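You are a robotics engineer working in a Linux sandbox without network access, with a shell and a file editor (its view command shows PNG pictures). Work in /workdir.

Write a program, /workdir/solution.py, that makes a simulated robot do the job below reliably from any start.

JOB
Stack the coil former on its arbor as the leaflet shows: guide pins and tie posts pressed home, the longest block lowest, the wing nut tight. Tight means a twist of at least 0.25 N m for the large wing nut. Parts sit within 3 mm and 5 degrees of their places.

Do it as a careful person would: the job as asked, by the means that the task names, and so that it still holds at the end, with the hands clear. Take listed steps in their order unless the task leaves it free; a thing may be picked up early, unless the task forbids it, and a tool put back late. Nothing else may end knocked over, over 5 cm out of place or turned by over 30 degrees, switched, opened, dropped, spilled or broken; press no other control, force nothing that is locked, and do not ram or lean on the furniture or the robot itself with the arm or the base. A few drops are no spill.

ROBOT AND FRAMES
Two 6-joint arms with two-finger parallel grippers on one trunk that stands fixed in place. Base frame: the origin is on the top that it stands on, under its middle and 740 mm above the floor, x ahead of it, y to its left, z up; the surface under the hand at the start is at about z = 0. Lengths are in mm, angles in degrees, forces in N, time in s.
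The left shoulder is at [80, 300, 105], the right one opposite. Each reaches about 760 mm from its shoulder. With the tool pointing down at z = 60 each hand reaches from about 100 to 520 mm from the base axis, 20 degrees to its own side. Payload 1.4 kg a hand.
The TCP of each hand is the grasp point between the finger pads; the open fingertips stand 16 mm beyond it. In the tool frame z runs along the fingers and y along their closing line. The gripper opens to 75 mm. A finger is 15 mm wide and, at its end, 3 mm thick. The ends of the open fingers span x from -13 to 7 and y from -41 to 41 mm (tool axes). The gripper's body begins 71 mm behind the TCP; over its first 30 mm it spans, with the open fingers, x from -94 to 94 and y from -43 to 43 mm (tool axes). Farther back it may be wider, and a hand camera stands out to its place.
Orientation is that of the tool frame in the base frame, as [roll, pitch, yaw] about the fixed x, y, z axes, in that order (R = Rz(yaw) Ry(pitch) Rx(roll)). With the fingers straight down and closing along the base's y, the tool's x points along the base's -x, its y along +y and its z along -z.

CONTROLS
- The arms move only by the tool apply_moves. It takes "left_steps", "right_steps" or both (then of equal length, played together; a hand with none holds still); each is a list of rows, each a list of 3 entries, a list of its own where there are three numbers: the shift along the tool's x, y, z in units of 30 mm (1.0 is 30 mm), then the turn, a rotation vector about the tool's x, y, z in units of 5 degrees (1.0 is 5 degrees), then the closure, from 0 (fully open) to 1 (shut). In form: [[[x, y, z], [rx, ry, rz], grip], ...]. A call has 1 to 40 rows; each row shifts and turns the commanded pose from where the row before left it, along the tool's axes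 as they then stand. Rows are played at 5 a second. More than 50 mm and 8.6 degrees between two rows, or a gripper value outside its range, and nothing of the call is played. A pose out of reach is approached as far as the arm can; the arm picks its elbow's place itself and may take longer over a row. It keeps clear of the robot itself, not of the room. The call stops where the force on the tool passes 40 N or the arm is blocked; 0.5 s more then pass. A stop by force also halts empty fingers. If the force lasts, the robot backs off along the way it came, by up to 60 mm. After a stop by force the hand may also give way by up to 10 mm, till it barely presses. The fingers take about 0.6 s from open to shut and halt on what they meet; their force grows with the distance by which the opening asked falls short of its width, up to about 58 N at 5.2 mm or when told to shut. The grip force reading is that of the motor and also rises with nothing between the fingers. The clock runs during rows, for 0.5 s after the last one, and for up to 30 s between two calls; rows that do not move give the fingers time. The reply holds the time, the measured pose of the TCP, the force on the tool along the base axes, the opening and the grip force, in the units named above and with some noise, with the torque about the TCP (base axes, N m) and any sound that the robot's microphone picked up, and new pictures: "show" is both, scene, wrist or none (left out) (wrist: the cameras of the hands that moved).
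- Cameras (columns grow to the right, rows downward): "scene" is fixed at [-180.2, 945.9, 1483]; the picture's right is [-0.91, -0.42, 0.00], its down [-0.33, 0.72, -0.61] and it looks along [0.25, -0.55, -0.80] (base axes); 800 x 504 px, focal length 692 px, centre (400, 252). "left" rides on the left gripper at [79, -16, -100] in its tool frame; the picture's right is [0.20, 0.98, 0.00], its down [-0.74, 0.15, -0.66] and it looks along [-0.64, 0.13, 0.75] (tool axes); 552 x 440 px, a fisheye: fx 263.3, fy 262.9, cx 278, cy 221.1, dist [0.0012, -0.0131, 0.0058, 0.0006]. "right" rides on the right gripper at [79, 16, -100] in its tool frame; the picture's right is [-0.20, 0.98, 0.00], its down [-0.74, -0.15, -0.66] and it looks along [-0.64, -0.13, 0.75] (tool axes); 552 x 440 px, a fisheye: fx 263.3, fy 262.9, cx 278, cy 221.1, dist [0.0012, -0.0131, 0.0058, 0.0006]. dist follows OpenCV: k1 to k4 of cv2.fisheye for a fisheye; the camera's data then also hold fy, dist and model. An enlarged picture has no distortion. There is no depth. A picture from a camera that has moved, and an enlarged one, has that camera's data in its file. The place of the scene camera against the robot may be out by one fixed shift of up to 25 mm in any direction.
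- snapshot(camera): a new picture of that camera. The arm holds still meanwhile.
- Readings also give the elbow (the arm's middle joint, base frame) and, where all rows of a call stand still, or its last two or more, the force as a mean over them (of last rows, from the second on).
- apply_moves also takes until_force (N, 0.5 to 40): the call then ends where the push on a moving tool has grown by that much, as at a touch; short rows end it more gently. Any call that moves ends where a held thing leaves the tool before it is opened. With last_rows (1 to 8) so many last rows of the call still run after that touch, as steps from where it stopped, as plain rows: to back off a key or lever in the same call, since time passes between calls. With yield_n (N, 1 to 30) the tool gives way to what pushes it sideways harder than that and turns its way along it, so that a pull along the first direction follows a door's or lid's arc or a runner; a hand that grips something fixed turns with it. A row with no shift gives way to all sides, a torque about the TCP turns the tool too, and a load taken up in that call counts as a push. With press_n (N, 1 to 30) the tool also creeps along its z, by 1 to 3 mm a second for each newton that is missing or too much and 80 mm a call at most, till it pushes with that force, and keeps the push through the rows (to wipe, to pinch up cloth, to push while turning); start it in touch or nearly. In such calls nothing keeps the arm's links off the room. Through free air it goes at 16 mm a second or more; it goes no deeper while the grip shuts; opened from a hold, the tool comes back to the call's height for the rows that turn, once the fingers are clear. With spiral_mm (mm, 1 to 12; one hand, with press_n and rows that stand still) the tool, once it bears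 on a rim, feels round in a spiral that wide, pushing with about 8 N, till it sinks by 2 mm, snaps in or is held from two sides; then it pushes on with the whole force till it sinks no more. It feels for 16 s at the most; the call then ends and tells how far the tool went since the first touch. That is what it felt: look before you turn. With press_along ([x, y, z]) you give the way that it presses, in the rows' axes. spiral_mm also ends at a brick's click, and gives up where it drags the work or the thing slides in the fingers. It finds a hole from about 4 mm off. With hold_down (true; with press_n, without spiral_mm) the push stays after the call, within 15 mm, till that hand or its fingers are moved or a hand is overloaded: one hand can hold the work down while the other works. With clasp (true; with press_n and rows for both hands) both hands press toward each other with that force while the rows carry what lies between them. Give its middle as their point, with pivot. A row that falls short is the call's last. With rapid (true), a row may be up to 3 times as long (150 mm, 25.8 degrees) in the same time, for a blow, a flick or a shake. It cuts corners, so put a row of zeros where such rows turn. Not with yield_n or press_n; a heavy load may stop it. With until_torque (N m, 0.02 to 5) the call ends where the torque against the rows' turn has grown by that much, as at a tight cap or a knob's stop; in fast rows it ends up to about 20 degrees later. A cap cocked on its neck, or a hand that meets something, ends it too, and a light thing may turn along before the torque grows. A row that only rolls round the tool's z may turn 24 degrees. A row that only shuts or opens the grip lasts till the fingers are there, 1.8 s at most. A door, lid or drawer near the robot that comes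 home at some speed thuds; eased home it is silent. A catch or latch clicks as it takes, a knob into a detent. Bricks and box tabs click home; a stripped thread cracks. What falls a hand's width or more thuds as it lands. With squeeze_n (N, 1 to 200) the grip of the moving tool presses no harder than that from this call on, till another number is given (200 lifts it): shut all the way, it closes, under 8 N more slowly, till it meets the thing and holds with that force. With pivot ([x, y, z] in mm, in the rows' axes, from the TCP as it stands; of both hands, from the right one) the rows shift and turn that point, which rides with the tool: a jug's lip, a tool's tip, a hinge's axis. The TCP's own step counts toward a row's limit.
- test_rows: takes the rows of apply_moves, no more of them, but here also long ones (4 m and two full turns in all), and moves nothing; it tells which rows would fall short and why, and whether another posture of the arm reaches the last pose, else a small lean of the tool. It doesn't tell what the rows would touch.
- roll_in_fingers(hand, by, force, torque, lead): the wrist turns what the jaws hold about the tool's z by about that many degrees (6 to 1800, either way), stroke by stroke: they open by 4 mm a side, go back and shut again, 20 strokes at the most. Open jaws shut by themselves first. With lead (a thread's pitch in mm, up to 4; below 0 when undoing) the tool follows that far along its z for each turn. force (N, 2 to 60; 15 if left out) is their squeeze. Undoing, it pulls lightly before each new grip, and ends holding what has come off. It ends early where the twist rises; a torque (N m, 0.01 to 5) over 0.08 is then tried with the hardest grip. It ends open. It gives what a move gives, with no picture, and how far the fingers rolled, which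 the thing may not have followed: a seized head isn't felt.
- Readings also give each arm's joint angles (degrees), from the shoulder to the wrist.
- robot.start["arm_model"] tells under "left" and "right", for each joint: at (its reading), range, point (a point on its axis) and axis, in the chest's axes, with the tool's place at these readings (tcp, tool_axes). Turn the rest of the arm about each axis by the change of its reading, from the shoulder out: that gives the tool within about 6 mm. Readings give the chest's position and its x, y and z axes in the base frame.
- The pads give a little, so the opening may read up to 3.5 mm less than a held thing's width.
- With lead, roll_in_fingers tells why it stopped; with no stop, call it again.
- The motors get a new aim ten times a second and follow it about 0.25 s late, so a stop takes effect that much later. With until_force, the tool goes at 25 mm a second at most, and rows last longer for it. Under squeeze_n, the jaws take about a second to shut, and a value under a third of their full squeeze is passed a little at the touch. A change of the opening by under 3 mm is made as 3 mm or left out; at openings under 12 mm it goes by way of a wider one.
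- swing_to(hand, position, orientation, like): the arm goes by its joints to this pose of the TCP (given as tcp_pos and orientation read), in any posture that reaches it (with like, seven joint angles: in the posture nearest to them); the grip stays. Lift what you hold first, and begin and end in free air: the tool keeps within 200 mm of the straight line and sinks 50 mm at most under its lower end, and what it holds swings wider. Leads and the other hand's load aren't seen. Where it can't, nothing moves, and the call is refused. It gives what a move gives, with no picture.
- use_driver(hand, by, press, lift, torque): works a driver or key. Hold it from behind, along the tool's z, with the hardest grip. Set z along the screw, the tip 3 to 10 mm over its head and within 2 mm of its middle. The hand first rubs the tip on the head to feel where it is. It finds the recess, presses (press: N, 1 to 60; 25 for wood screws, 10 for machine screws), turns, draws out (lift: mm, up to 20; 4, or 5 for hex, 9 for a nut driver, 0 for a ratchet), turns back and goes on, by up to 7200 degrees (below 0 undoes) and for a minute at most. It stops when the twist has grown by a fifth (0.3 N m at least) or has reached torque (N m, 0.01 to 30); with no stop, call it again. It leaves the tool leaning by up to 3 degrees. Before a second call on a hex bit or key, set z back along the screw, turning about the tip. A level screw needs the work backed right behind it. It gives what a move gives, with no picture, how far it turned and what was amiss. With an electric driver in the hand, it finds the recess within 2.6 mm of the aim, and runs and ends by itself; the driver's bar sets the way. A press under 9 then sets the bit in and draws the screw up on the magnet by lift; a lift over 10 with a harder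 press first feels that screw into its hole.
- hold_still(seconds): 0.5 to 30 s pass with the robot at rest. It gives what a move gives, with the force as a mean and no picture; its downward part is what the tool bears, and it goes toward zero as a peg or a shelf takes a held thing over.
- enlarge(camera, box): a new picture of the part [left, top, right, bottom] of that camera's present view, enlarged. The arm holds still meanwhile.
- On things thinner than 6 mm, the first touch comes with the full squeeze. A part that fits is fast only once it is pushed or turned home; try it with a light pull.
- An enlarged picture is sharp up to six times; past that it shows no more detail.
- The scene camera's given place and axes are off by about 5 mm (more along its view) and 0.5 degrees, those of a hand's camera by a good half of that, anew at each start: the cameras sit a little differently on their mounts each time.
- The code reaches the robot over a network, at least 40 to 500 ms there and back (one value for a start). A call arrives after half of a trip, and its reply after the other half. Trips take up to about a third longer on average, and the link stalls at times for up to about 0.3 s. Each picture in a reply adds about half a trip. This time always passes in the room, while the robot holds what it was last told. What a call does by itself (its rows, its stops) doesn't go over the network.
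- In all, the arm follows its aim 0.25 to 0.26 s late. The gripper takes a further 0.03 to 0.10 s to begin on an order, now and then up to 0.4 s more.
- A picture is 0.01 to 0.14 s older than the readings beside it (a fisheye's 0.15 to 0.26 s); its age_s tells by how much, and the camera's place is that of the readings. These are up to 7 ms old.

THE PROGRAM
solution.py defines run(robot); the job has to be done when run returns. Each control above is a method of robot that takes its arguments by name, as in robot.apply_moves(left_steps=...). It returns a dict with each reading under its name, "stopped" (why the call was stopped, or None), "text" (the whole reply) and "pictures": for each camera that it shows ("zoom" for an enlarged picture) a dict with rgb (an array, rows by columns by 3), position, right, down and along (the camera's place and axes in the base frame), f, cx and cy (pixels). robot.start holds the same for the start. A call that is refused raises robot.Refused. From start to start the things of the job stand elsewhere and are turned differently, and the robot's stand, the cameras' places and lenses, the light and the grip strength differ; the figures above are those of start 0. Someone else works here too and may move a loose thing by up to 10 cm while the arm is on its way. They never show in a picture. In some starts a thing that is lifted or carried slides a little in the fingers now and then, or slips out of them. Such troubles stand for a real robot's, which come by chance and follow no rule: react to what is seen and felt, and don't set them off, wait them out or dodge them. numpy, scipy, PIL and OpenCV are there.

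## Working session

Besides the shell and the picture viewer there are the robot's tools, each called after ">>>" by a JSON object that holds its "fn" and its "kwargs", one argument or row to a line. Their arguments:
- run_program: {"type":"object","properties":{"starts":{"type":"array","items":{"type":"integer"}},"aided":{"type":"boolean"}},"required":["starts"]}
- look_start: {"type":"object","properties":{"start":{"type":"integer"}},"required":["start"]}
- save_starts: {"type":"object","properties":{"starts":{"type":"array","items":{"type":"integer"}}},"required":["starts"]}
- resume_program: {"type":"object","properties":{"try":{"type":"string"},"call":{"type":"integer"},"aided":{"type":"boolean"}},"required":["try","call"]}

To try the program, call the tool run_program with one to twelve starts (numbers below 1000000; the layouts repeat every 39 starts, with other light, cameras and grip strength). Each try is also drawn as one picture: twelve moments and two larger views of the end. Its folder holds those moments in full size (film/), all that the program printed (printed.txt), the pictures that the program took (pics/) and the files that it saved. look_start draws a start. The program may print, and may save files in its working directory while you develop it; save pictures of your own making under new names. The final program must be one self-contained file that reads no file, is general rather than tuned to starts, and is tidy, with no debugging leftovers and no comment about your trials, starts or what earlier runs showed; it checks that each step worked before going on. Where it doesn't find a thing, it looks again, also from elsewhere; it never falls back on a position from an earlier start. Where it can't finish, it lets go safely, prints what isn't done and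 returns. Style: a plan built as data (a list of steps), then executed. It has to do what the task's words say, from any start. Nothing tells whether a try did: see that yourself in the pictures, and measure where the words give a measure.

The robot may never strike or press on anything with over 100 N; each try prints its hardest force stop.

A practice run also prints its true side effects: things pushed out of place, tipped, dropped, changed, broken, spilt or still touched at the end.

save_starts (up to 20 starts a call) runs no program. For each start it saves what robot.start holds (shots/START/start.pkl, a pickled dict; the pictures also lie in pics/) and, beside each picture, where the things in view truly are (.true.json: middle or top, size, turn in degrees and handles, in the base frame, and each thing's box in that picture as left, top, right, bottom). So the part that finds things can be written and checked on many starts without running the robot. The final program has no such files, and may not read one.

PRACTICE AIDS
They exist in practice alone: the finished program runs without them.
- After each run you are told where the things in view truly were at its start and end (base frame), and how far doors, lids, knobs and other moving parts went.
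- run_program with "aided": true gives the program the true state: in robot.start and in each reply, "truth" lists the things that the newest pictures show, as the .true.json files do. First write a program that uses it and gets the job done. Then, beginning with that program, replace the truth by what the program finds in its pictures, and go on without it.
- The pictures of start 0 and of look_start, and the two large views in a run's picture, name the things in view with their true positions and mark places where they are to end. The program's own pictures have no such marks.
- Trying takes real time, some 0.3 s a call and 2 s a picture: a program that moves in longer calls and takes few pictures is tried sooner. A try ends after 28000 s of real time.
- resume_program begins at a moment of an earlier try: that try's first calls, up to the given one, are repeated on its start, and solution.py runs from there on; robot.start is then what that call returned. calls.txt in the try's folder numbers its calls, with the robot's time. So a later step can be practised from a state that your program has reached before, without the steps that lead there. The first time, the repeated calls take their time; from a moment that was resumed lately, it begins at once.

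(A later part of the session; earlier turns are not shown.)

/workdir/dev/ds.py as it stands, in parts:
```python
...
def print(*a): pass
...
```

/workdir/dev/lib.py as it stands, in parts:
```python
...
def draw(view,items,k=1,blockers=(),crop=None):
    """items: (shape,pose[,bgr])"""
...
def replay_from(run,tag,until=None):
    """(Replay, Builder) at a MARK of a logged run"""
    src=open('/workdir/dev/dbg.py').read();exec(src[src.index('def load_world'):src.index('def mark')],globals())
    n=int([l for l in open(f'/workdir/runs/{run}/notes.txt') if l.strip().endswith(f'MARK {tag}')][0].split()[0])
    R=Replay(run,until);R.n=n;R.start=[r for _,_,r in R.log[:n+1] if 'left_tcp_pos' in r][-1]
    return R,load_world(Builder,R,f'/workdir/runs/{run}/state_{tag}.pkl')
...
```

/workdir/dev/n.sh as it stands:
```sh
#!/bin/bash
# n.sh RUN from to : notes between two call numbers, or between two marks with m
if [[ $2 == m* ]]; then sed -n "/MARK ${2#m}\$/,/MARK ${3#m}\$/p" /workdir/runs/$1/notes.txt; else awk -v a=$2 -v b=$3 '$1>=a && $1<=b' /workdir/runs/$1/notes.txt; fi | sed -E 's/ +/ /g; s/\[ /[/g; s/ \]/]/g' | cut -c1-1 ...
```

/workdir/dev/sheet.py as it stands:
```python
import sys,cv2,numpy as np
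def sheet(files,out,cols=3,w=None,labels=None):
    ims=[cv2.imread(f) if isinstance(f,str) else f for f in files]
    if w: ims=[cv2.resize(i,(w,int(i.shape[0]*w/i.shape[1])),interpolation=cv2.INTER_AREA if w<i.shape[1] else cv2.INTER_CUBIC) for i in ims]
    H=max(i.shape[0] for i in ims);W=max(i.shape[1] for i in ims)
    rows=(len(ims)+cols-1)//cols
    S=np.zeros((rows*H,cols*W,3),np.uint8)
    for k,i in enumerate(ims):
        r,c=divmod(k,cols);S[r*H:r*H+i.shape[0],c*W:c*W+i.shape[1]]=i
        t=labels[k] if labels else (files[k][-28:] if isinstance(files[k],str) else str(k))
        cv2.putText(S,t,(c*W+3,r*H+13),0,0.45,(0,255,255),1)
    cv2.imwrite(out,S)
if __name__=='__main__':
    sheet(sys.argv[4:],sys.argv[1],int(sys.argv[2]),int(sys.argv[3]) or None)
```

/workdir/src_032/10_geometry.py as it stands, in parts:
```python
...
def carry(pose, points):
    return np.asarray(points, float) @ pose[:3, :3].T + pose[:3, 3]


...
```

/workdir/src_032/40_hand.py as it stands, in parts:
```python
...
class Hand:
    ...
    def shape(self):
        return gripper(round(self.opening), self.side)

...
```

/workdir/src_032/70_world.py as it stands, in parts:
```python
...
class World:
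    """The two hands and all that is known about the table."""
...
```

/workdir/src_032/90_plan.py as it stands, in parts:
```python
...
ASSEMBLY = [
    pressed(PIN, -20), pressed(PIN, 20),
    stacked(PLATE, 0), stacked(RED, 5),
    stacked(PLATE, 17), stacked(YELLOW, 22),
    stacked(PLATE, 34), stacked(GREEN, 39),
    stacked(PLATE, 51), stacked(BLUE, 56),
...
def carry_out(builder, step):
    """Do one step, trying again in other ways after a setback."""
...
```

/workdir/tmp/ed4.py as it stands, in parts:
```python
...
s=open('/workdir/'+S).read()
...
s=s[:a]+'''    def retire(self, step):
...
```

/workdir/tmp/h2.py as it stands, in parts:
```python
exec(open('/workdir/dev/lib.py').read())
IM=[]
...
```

View /workdir/tmp/s.png

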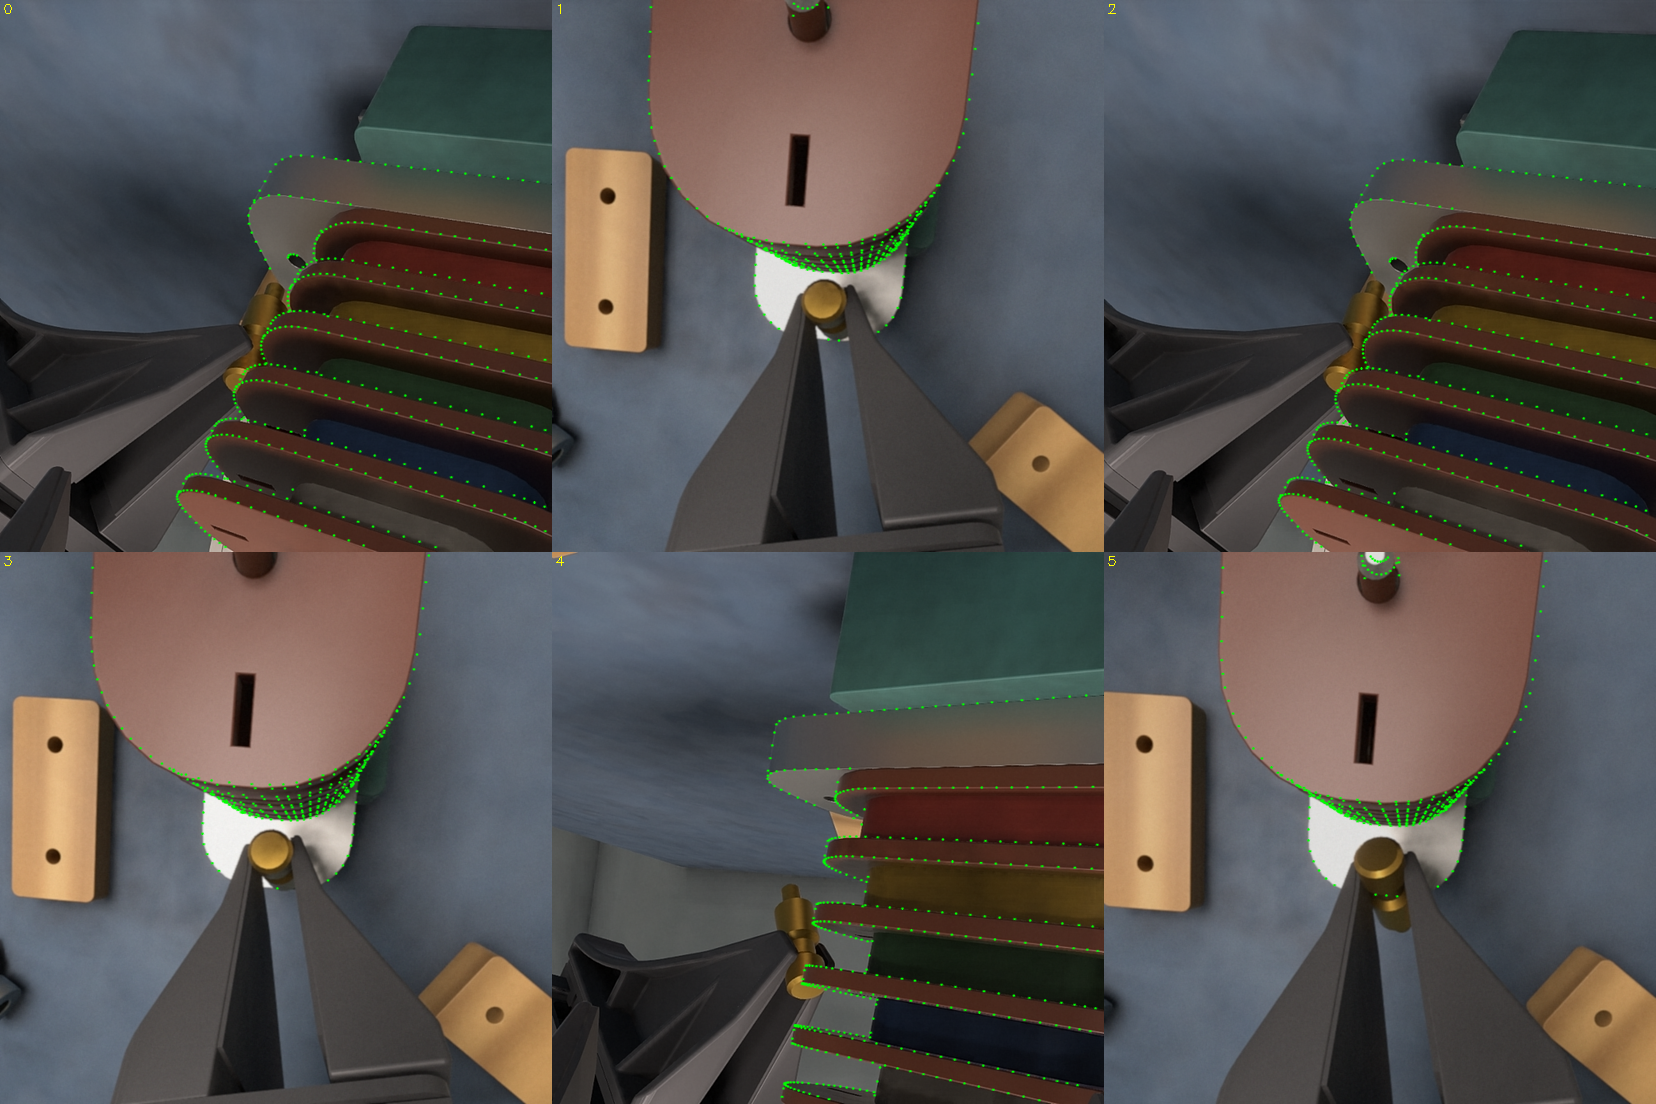

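```bash
cd /workdir && export OMP_NUM_THREADS=1 && dev/n.sh 032_start392 400 418 | cut -c1-130; cat > tmp/h4.py <<'EOF'
exec(open('/workdir/dev/lib.py').read())
IM=[]
R,W=replay_from('032_start392',13,422);W.hands[0].anchored=W.hands[1].anchored=True
_j=join
def join(shape,start,frame,spread,views,G,reach,B):
    F=_j(shape,start,frame,spread,views,G,reach,B);print(R.n,F.support,reach)
    if reach==3:
      for v in views: IM.append(draw(v,[(shape,F.pose,(0,255,0))],2,B,(carry(start,shape.middle),400)))
    return F
_l=World.locate
def loc(s,kind,pose,view,B,*a):
    F=_l(s,kind,pose,view,B,*a)
    IM.append(draw(view,[(kind.shape,F.pose,(0,255,0))],2,B,(carry(pose,kind.shape.middle),400)));return F
World.locate=loc
try: carry_out(W,ASSEMBLY[13])
except R.End as e: print(e)
sheet(IM,'/workdir/tmp/s.png',3,400)
EOF
python tmp/h4.py
```

```text
400 1065s load 0.89 [-0. 0.2 0.3 -0.2 0.1 -0.1] w 54.9 at [0.7 0.6 138.2 0.3 -0.2 0.3] F -1.8
401 1070s dip 120.0 11 [0.1 -0.5 109.7 0. -0.1 -0.] F 0.7
402 1073s dip 98.0 11 [0.2 -0.8 90.6 0.5 -0.4 -0.1] F 1.8
406 1078s seated 0.95 [-0.1 0.3 84.3 -0. -0. -0.5]
406 1078s MARK 13
406 1078s choose tie post right -11 lean -50 [-12. -0. 40.] at [275. -113. 5.]
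409 1091s again 0.74 [-0.6 1.3 0.3 0.1 0.1 -0.1]
414 1101s load 0.91 [-3.6 -0.5 4.4 1.7 16. 1.] w 11.4
414 1101s placing 6 low -10.0
418 1114s load 0.92 [-0.5 -0. 0.7 0.1 -0.3 0.1] w 11.4 at [-0.4 -1.9 26.1 0. 0.4 -0.1] F -1.14
414 0.8396187692954558 3
418 0.6098307421323003 3
421 0.5999899218528877 3
421 0.5612749007150262 9
end of log
```

View /workdir/tmp/s.png

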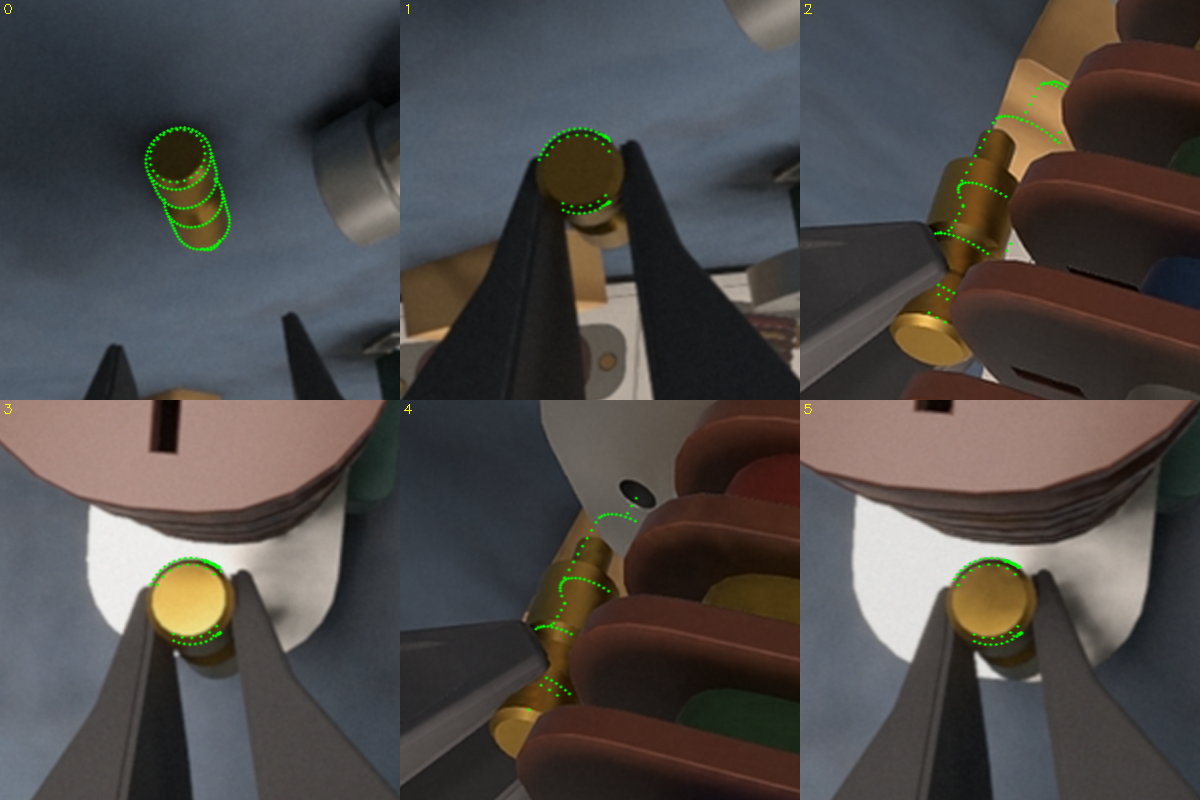

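```bash
cd /workdir; ls src dev; wc -l src/*.py; cat src/55_things.py
```

```text
dev:
build.sh
c1.py
dbg.py
ds.py
e1.py
e10.py
e2.py
e3.py
e4.py
e5.py
e6.py
e7.py
e8.py
e9.py
ent.py
ev.py
fake.py
grid.py
harness.py
kin.py
lag.py
lag2.py
lib.py
m1.py
m2.py
m3.py
m4.py
m5.py
m6.py
m7.py
n.sh
nut.py
oor.py
pics.py
pl.py
pl0.py
rs.py
sb.py
sheet.py
show.py
slips.py
sub.py
tb.py
top.py
v1.py
v2.py
v3.py
v4.py
v5.py
v6.py
vis0.py
wall.py
xarm.py

src:
10_geometry.py
20_shapes.py
30_kinematics.py
40_hand.py
50_vision.py
55_things.py
60_space.py
65_search.py
70_world.py
75_grasps.py
80_handling.py
85_steps.py
90_plan.py
   103 src/10_geometry.py
   117 src/20_shapes.py
   127 src/30_kinematics.py
   194 src/40_hand.py
   259 src/50_vision.py
   141 src/55_things.py
   148 src/60_space.py
   105 src/65_search.py
   275 src/70_world.py
   193 src/75_grasps.py
   282 src/80_handling.py
   282 src/85_steps.py
    58 src/90_plan.py
  2284 total
# ------------------------------------------------------------------------------------------------------ things

TINTS = {       # about 1 on a thing of that colour and 0 on the table, whatever the brightness
    "red": lambda r, g, b: (r - g - np.maximum(g - b, 0)) / (r + g) / 0.12,
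    "yellow": lambda r, g, b: (np.minimum(r, g) - b - np.maximum(r - 2 * g + b, 0)) / (g + b) / 0.15,
    "green": lambda r, g, b: (g - np.maximum(r, b)) / (g + b) / 0.1,
    "blue": lambda r, g, b: ((b - r) / (b + r) - 0.15) / 0.3,
    "grey": lambda r, g, b: 1.3 - np.maximum(abs(b - r), abs(g - r)) / (b + r) / 0.1,
}


@dataclass(eq=False)
class Kind:
    """A sort of thing.  Its frame has z up as it stands in the finished former, and the origin at its foot."""
    name: str
    shape: Shape
    tint: str = "grey"
    rests: list = field(default_factory=lambda: [np.eye(4)])    # how it lies on the table, over the origin
    period: int = 180                   # the turn after which it looks the same as it lies
    width: float = 0.0                  # between the pads
    grips: list = ()                    # poses of the tool in its frame
    spin: int = 180                     # the step in which a grip may go round it
    chords: list = ()                   # where else it can be lifted: (point, turn from crosswise, width)

    @property
    def is_flat(self):
        return self.spin == 180

    @property
    def long_axis(self):
        return X if self.is_flat else Z


@dataclass(eq=False)
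class Thing:
    kind: Kind
    pose: np.ndarray = None             # None while its place isn't known
    placed: bool = False

    @property
    def middle(self):
        return carry(self.pose, self.kind.shape.middle)


def bottom(kind, pose):
    return carry(pose, kind.shape.corners)[:, Z].min()


def surface(bodies):
    return np.vstack([carry(pose, shape.cloud) for shape, pose, _ in bodies])


def resting(shape, tilt):
    """The pose in which a shape, tilted so, lies on the table over the origin."""
    middle = carry(tilt, shape.middle)
    return shift(-middle[X], -middle[Y], -carry(tilt, shape.corners)[:, Z].min()) @ tilt


def pinch(lean, depth):
    """A leaning tool whose pads are centred on the origin and reach so far below it."""
    tool = tool_pose(0, lean)
    rim = carry(tool, [(9, 0, -45), (7, 0, 16), (-4, 0, 16), (-26, 0, -13)])
    low = rim[:, Z].argmin()
    ends = [np.interp(rim[low, Z] + depth, side[:, Z], side[:, X]) for side in (rim[low::-1], rim[low:])]
    return shift(-np.mean(ends), 0, -rim[low, Z] - depth) @ tool


def lying_grips(height, depth, tilts):
    """Grips on a turned piece that lies on its side, with the fingers tilted toward its foot."""
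    return [shift(z=height) @ turn(Y, -90) @ turn(Z, heading) @ pinch(sign * tilt, depth)
            for tilt in tilts for heading, sign in ((180, 1), (0, -1))]


def flat(name, tint, size, radius, bores, offsets):
    holes = [(x, z, bores[x != 0]) for x in (-20, 0, 20) for z in (0, size[Z])]
    grips = [shift(x, 0, size[Z] / 2) @ pinch(lean, 4) for x in offsets for lean in (-30, -15, 0, 15, 25, 30, 35, 40)]
    chords = [((x * (size[X] / 2 - radius), 0, size[Z] / 2), 0, size[Y]) for x in (-1, 0, 1)]
    shape = Shape([slab(*size[:2], radius, 0, size[Z])], holes)
    return Kind(name, shape, tint, width=size[Y], grips=grips, chords=chords)


def block(colour, tint, length, width):
    reach = (length - width) / 2 - 6
    return flat(colour + " block", tint, (length, width, 12), 0.465 * width, (10.8, 7), (-reach, 0, reach))


def stand(name, length, height):
    holes = [(x, height, 7) for x in (-25, 25)]
    return Kind(name, Shape([box((-length / 2, length / 2), (-20, 20), (0, height))], holes), "yellow")


BASE_TOP, SHAFT, RIB_TOP = 48.0, 120.0, 14.0
ARBOR = Kind("arbor", Shape([slab(166, 56, 20, -14, 0), lathe((5, 0), (5, SHAFT - 1), (4, SHAFT))],
                            [(x, 0, 6.15) for x in (-70, -20, 20, 70)], step=4, spacing=4), rests=[shift(z=BASE_TOP)])
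PLATE = flat("plate", "red", (116, 56, 5), 24, (11, 7.2), (-15, 0, 15))
RED, YELLOW, GREEN = block("red", "red", 100, 44), block("yellow", "yellow", 90, 40), block("green", "green", 80, 36)
BLUE, WHITE = block("blue", "blue", 70, 32), block("white", "grey", 60, 28)

PIN = Kind("guide pin", Shape([lathe((1.75, 0), (3, 1.25), (3, 106.75), (1.75, 108))], spacing=3), width=6, spin=15)
PIN.rests = [resting(PIN.shape, turn(Y, 90))]
PIN.grips = [shift(z=height) @ tool_pose(0, lean) @ shift(z=-5) for height in (80, 96) for lean in range(-30, 61, 10)]
PIN.grips += lying_grips(90, 2.5, (-30, 0, 20, 30, 40))
PIN.chords = [((0, 0, z), 0, 6) for z in (15, 54, 93)]

POST = Kind("tie post", Shape([lathe((1.7, 0), (3, 1.3), (3, 10)), lathe((6.5, 10), (6.5, 22), (4.5, 24)),
                               lathe((4.5, 24), (4.5, 29)), lathe((4.5, 29), (6.5, 31), (6.5, 39), (5.5, 40))],
                              step=1.5, spacing=3), "yellow", period=360, width=13, spin=15)
POST.rests = [resting(POST.shape, turn(Y, 90))]
POST.grips = lying_grips(34, 5, (-40, -20, 0, 10, 20, 25, 30, 35, 40))
POST.chords = [((0, 0, 16), 0, 13), ((0, 0, 34), 0, 13)] + [((0, y, 20), 90, 40) for y in (0, -3.5, 3.5)]

WING = [(8, 13), (16, 16), (25, 25.6), (25, 34), (21.3, 36), (15.4, 35.7), (6.8, 22.6)]
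NUT = Kind("wing nut", Shape([lathe((12.5, 0), (12.5, 12)), lathe((9.6, 12), (9.6, 23))]
                             + [np.array([[s * r, y, z] for r, z in WING for y in (-1.5, 1.5)]) for s in (1, -1)],
                             [(0, z, 11.8) for z in (0, 23)], step=1.5, spacing=3), period=360, width=25, spin=15)
NUT.rests = [resting(NUT.shape, turn(Y, tilt) @ turn(Z, spin))
             for tilt, spin in ((103, 90), (91, 67), (91, 113), (64, 0), (0, 0))]
NUT.grips = lying_grips(4, 6, (-40, -25, -10, 0, 10, 20, 30, 40)) + [shift(z=8) @ pinch(lean, 6) for lean in (20, 35)]
NUT.chords = [((0, 0, 5), 0, 25)]

PIN_BLOCK, POST_BLOCK = stand("pin block", 85, 30), stand("post block", 90, 16)
RIBS = Kind("plate's rest", Shape([box((-70, 70), (-44, 44), (-RIB_TOP, -8))]
                                  + [box((x - 3, x + 3), (-44, 44), (-8, 0)) for x in (-29, 29)]))
SOCKET = Kind("socket", Shape([box((-46, 46), (-41, 41), (-48, -14)), box((-70, 70), (-20, 20), (-48, -40))],
                              spacing=6))
NOOKS = box((0,), (-46, 46), (3 - BASE_TOP,))          # places close under the socket, which few views show
LEAFLET = Kind("leaflet", Shape([box((0, 1), (-212, 212), (0, 297))], step=8, spacing=10))
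BENCH = np.array([(-450, -612), (395, 612)])            # its corners, from the arbor; walls stand ahead and right


@functools.lru_cache(maxsize=None)
def assembled(*parts):
    """The shape of the arbor with parts on it, each given as (kind, x, height)."""
    return Shape([hull.points + (x, 0, z) for kind, x, z in ((ARBOR, 0, 0), *parts) for hull in kind.shape.hulls],
                 ARBOR.shape.holes, step=4)


LOOKALIKES = (PIN_BLOCK, POST_BLOCK, YELLOW)
LOOSE = {PLATE: 6, PIN_BLOCK: 1, POST_BLOCK: 1, RED: 1, YELLOW: 1, GREEN: 1, BLUE: 1, WHITE: 1, NUT: 1, POST: 2, PIN: 2}
```

```bash
cd /workdir; cat src/65_search.py src/75_grasps.py
```

```text
# --------------------------------------------------------------------------------------------- finding things

LYING = (5, 5, 1.2, 0.8, 0.8, 7)        # how far a thing that lies on the table may be from a guess
LEANING = (8, 8, 8, 10, 10, 10)         # and one that has fallen onto something


def tint_of(kind, colours):
    return TINTS[kind.tint](*np.moveaxis(colours + 8, -1, 0))


def looks_like(kind, view, pose, blockers):
    """How much of its tint the picture has where a thing of this kind would be."""
    shape = kind.shape
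    points = shape.cloud[~shape.hides(carry(inverse(pose), view.eye), shape.cloud, -0.3)]
    points = carry(pose, points)
    points = points[view.shows(points, blockers)]
    return np.median(tint_of(kind, view.sample(view.image, view.pixels(points)[None]))) if len(points) else 0.0


@functools.lru_cache(maxsize=None)
def footprints(kind, cell):
    """Filters that answer to the kind's outline on a map with cells of this size, for a ring of turns."""
    half = int((kind.shape.radius + 14) / cell)
    filters = {}
    for yaw in range(0, 180, 15):
        inside = np.zeros((2 * half + 1,) * 2, np.uint8)
        for hull in kind.shape.hulls:
            corners = carry(turn(Z, yaw) @ kind.rests[0], hull.points)[:, :2] / cell + half
            cv2.fillConvexPoly(inside, cv2.convexHull(corners.round().astype(np.int32)), 1)
        away = cv2.distanceTransform(1 - inside, cv2.DIST_L2, 3) * cell
        around = (away > 4) & (away < 13)
        filters[yaw] = np.float32(inside / inside.sum() - around / around.sum())
    return filters


def blobs(kind, view, cover, height, bench):
    """Places and turns at which a map of the table at this height shows the kind's colour and outline."""
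    cell = 2.5
    x, y = np.meshgrid(*(np.arange(max(view.eye[axis] - 400, low), min(view.eye[axis] + 400, high), cell)
                         for axis, (low, high) in enumerate(bench.T)))
    points = np.stack([x, y, np.full(x.shape, height)], -1)
    pixels = view.pixels(points)
    usable = view.frames(points) & (unit(view.eye - points)[..., Z] > 0.4) & (view.sample(cover, pixels) < 0.1)
    tints = np.float32(tint_of(kind, view.sample(view.image, pixels)).clip(0, 1) * usable)
    filters = footprints(kind, cell)
    answers = np.array([cv2.filter2D(tints, -1, kernel, borderType=cv2.BORDER_CONSTANT) for kernel in filters.values()])
    best = answers.max(0) * usable
    while best.max() > 0.2:
        at = np.unravel_index(best.argmax(), best.shape)
        yield x[at], y[at], list(filters)[answers[(slice(None), *at)].argmax()]
        best[np.hypot(x - x[at], y - y[at]) < 0.8 * kind.shape.radius] = 0


def best_fit(kind, view, guesses, reach, spreads, blockers, tries=3):
    """The best supported fit that starts from one of the guesses; a later spread has to fit clearly better."""
    starts, best = [], best_of([])
    for pose in align(kind.shape, guesses, reach, [view], blockers)[:tries]:
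        middle = carry(pose, kind.shape.middle)
        guess = min(guesses, key=lambda guess: 1e4 * abs(guess - pose)[:3, :3].sum()
                    + abs(where(guess - pose) @ unit(carry(guess, kind.shape.middle) - view.eye)))
        slide = (middle - view.eye) * (carry(guess, kind.shape.middle) - middle)[Z] / (middle - view.eye)[Z]
        starts.append((shift(*slide) @ pose, shift(*middle + slide)))
    for n, spread in enumerate(spreads):
        found = best_of(fit(kind.shape, *start, spread, [view], blockers) for start in starts)
        if found.support > best.support + 0.12 * n:
            best = found
        if best.support > 0.7:
            break
    return best


def guesses_at(kind, place, yaw=None):
    """Poses of a thing that lies on this place, turned about so or in any way."""
    if yaw is None or kind is NUT:
        yaws = range(0, kind.period, 15)
    else:
        yaws = [yaw + half + off for half in range(0, kind.period, 180) for off in (-7, 0, 7)]
    return [shift(*place) @ turn(Z, each) @ rest for rest in kind.rests for each in yaws]


def face_height(kind):
    """The height above the table of what a camera mostly sees of a lying thing."""
    top = carry(kind.rests[0], kind.shape.hulls[0].points)[:, Z].max()
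    return top if kind.rests[0][Z, Z] > 0.9 else top / 2


def search(kind, view, blockers, bench, count, level=0.0, spread=LYING):
    """Fits for the likeliest places of this kind at a level above the table; at most so many places are tried."""
    for x, y, yaw in itertools.islice(blobs(kind, view, view.cover(blockers), level + face_height(kind), bench), count):
        yield best_fit(kind, view, guesses_at(kind, (x, y, level), yaw), 12, [spread], blockers)


def search_fallen(kind, view, blockers, bench, below):
    """Fits for a thing that may also lie on the tray or on other things: below where it fell, or by its colour."""
    points = surface(blockers)
    cover = view.cover([body for body in blockers if body[0] is not RIBS.shape])
    coloured = itertools.islice(blobs(kind, view, cover, face_height(kind), bench), 2)
    for *place, reach in [(*below[:2], 45), *((x, y, 25) for x, y, _ in coloured)]:
        heights = points[(norm(points[:, :2] - place) < kind.shape.radius) & (points[:, Z] < 55), Z]
        levels = np.unique(np.percentile([0, *heights], (0, 70, 100)) // 4.5) * 4.5
        ray = (view.eye - (*place, 0)) / view.eye[Z]
        guesses = [guess for level in levels for guess in guesses_at(kind, (*place, 0) + level * ray)]
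        yield best_fit(kind, view, guesses, reach, [LYING, LEANING], blockers, 5)


# ----------------------------------------------------------------------------------------------- choosing grips

ABOVE = 40.0                            # a hand looks at a thing from so far above its grip
CRAMPED = 3.0                           # a way to lift a thing that rates lower has little room


@dataclass
class Step:
    """One part and its seat.  Heights are those of the part's foot above the arbor's base."""
    action: object
    kind: Kind
    x: float                            # along the base
    rim: float                          # where it first meets the arbor
    free: float                         # at or below which it may be let go
    home: float                         # where it ends
    slack: float                        # how much higher it may be seen and still count as there


@dataclass
class Grasp:
    rating: float
    hand: Hand = None
    thing: Thing = None
    grip: np.ndarray = None             # the tool in the thing's frame
    width: float = None                 # between the pads
    opening: float = None               # on the way there
    sidestep: np.ndarray = (0, 0, 0)    # the tool's shift from the grip above, just before it gets down to the thing
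    shove: np.ndarray = None            # the motion, where the thing is to be pushed and not lifted


@dataclass
class Placing:
    rating: float
    seat: np.ndarray = None             # the thing's pose at height zero
    low: float = None                   # how far down the hand can take it


def spins(kind):
    return turn(Z, np.arange(0, 360, kind.spin))


def most_upright(tools):
    """Which of these tool poses points down most, with the fingers most level."""
    return np.argmin(tools[:, Z, Z] + 2 * abs(tools[:, Z, Y]))


def ajar(kind, by):
    return min(kind.width + by, OPEN)


def picking_space(world, hand, thing, without=()):
    """The room for taking a thing up; what it lies on counts as the floor."""
    level = bottom(thing.kind, thing.pose)
    stands = thing.kind.long_axis == Z and thing.pose[Z, Z] > 0.9 or level > 25
    return world.room(hand, without, 0 if stands else min(level, 0.85 * level))


def plan_placing(space, arbor, step, grip):
    """How a hand with this grip best puts the part on the arbor."""
    seats = arbor @ shift(step.x) @ spins(step.kind)
    opening = ajar(step.kind, 8)
    crosswise = -4 * abs((seats @ grip)[:, :3, Y] @ arbor[:3, Y]) * (step.kind is PIN)
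    rating, n = space.best_way(seats @ grip, shift(z=np.linspace(step.free, step.rim + 10, 4)), opening, crosswise)
    if n is None:
        return Placing(rating)
    low = step.free
    for height in np.arange(step.home, step.free, 3)[::-1]:
        joints = space.hand.model.joints(shift(z=height) @ seats[n] @ grip)
        if leeway(joints) < 3 or space.clearance(joints, opening) < 4:
            break
        low = height
    return Placing(rating - 0.3 * (low - step.home), seats[n], low)


def plan_picking(space, thing, grip, rise):
    """How a hand best takes this grip on a thing that is then to rise by so much."""
    kind = thing.kind
    grips = spins(kind) @ grip
    tools = thing.pose @ grips
    fingers_open = gripper(round(ajar(kind, 14)))
    fits = np.array([fingers_open.distance(carry(inverse(each), kind.shape.cloud)).min() > 1.5 for each in grips])
    level = np.where(fits & (abs(tools[:, Z, Y]) < 0.3), -30 * abs(tools[:, Z, Y]), -np.inf)
    rating, n = space.best_way(tools, shift(z=np.linspace(0, rise, 4)), ajar(kind, 20), level)
    return Grasp(rating) if n is None else Grasp(rating, space.hand, thing, grips[n], kind.width, ajar(kind, 18))


def plan_moving(world, thing, guided=False):
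    """How a lying thing is best lifted just to be moved; for that the fingers may be askew, or come in at a slant.

    Guided fingers come down beside the grip, and then step toward it till one of them slides along what is there.
    """
    skews, spares, asides = ((0,), (10,), (12, -12)) if guided else (range(-30, 31, 15), (18, 26, 10), (0,))
    half, skew, roll, lean = grid((0, 180), skews, range(-20, 21, 10), range(-45, 61, 15))
    whim = np.random.default_rng(world.setbacks).uniform(0, 3 * world.setbacks, len(half))
    bonus = whim - (abs(skew) + abs(roll)) / 2 - abs(lean) / 10
    best = Grasp(-np.inf)
    for hand in world.hands:
        space = picking_space(world, hand, thing, [thing] * guided)
        for (point, quarter, width), spare, aside in itertools.product(thing.kind.chords, spares, asides):
            if quarter and aside:
                continue
            centre, opening = carry(thing.pose, point), min(width + spare, OPEN)
            frame = shift(*centre) @ turn(Z, yaw_of(thing.pose, thing.kind.long_axis) + quarter) @ shift(y=aside)
            depth = min(4, centre[Z] - space.floor + 0.5)
            pinches = {each: (pinch(each, depth), pinch(each, 2.5)) for each in set(lean)}
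            tools = (frame @ turn(Z, half + skew) @ turn(X, roll)
                     @ [pinches[each][int(rolled != 0)] for each, rolled in zip(lean, roll)])
            rating, n = space.best_way(tools, shift(z=np.linspace(0, ABOVE, 4)), opening, bonus, best.rating)
            if n is not None:
                best = Grasp(rating, hand, thing, inverse(thing.pose) @ tools[n], width, opening,
                             -aside * frame[:3, Y] @ tools[n, :3, :3])
    return best


def shoves(world, thing):
    """The ways to push a lying thing, as (merit, where the fingertips begin, how they move).

    A flat thing is drawn along by its top; a round one would roll from under that, and is pushed from behind.
    """
    kind, cloud = thing.kind, carry(thing.pose, thing.kind.shape.cloud)
    others = np.vstack([surface(world.bodies([thing])), FEET, MAST])
    inward = unit(where(world.arbor.pose) - thing.middle)
    for angle in range(0, 360, 20):
        way = turn(Z, yaw_of(thing.pose, kind.long_axis) + angle)[:3, X]
        if kind.is_flat:
            spot, move, merit = (*thing.middle[:2], cloud[:, Z].max()), 45 * way, 14 * way @ inward
        else:
            behind = thing.middle + way * (((cloud - thing.middle) @ way).min() - 16)
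            spot, move = (*behind[:2], cloud[:, Z].min() + 2), 70 * way
            merit = 8 * min(cdist(spot + np.outer(np.linspace(0, 1, 8), move), others).min(), 10)
        yield merit + cdist(cloud[::3] + move, others).min(), spot, move


def plan_shoving(world, thing):
    """How a lying thing is best pushed into the open with the shut fingertips."""
    _, spot, move = max(shoves(world, thing), key=lambda shove: shove[0])
    heading, lean, roll = grid(range(0, 360, 15), range(-30, 46, 15), (-15, 0, 15))
    tools = shift(*spot) @ turn(Z, heading) @ turn(X, roll) @ [pinch(each, 1) for each in lean]
    whim = np.random.default_rng(world.setbacks).uniform(0, 3 * world.setbacks, len(tools))
    moves = np.array([shift(*share * move[:2], rise) for share in (0, 0.5, 1) for rise in (0, ABOVE)])
    best = Grasp(-np.inf)
    for hand in world.hands:
        space = picking_space(world, hand, thing, [thing])
        rating, n = space.best_way(tools, moves, 0, whim - abs(roll) / 5 - abs(lean) / 10, best.rating)
        if n is not None:
            best = Grasp(rating, hand, thing, inverse(thing.pose) @ tools[n], 0, 20, shove=shift(*move))
    return best


def plan_freeing(world, thing):
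    """How a lying thing is best got out of where it is; close by the socket, a finger slides down along its wall."""
    best = plan_moving(world, thing)
    gap = SOCKET.shape.distance(carry(inverse(world.arbor.pose) @ thing.pose, thing.kind.shape.cloud)).min()
    if best.rating < CRAMPED and gap < 8:
        guided = plan_moving(world, thing, guided=True)
        best = guided if guided.rating > best.rating + 6 else best
    if best.hand is None or best.rating < -10 and thing.kind.is_flat and bottom(thing.kind, thing.pose) < 10:
        best = max(best, plan_shoving(world, thing), key=lambda way: way.rating)
    return best


def plan_regrasp(world, hand, step):
    """A free place on the table where this hand can lay its load, so that it can be taken with a better grip."""
    kind = hand.held.kind
    rests = np.vstack([rest @ (turn(Z, (0, 180)) if kind is NUT else spins(kind)) for rest in kind.rests])
    tilt = resting(kind.shape, rests[most_upright(rests @ inverse(hand.hold))])
    corners = hand.shape.corners
    tilt = shift(z=max(0, *(6 * (corners[:, Z] < 0) - carry(tilt @ inverse(hand.hold), corners)[:, Z]))) @ tilt
    x, y, yaw = grid(np.arange(120, 521, 40), np.arange(-480, 481, 40), np.arange(0, 360, 30))
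    spots = shift(x, y) @ turn(Z, yaw) @ tilt
    here = world.room(hand)
    points = surface(world.bodies())
    gaps = cdist(where(spots[::12])[:, :2], points[points[:, Z] < 60][::3, :2]).min(1).repeat(12) - kind.shape.radius
    spots = spots[(gaps > 15) & (y > world.bench[0, Y] + 120)]
    rises = shift(z=np.linspace(0, ABOVE, 3))
    room = leeway(hand.model.joints(rises[:, None] @ spots @ inverse(hand.hold))).min(0)
    bonus = np.where(room > 5, np.minimum(room, 15) - norm(where(spots) - where(world.arbor.pose)) / 100, -np.inf)
    spaces = {taker: world.room(taker) for taker in world.hands}
    ends = [(plan_placing(spaces[taker], world.arbor.pose, step, grip).rating, taker, grip)
            for taker in world.hands for grip in kind.grips]
    for rating, taker, grip in sorted(ends, key=lambda end: -end[0]):
        grips = spins(kind) @ grip
        grip = grips[most_upright(tilt @ grips)]
        for _ in range(8 if np.isfinite(rating) else 0):
            rating, n = spaces[taker].best_way(spots @ grip, rises, ajar(kind, 20), bonus)
            if n is None:
                break
            if here.best_way(spots[[n]] @ inverse(hand.hold), rises, min(hand.opening + 16, OPEN))[1] is not None:
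                return spots[n]
            bonus[n] = -np.inf
    raise Setback(f"there is no place to take the {kind.name} anew")
```

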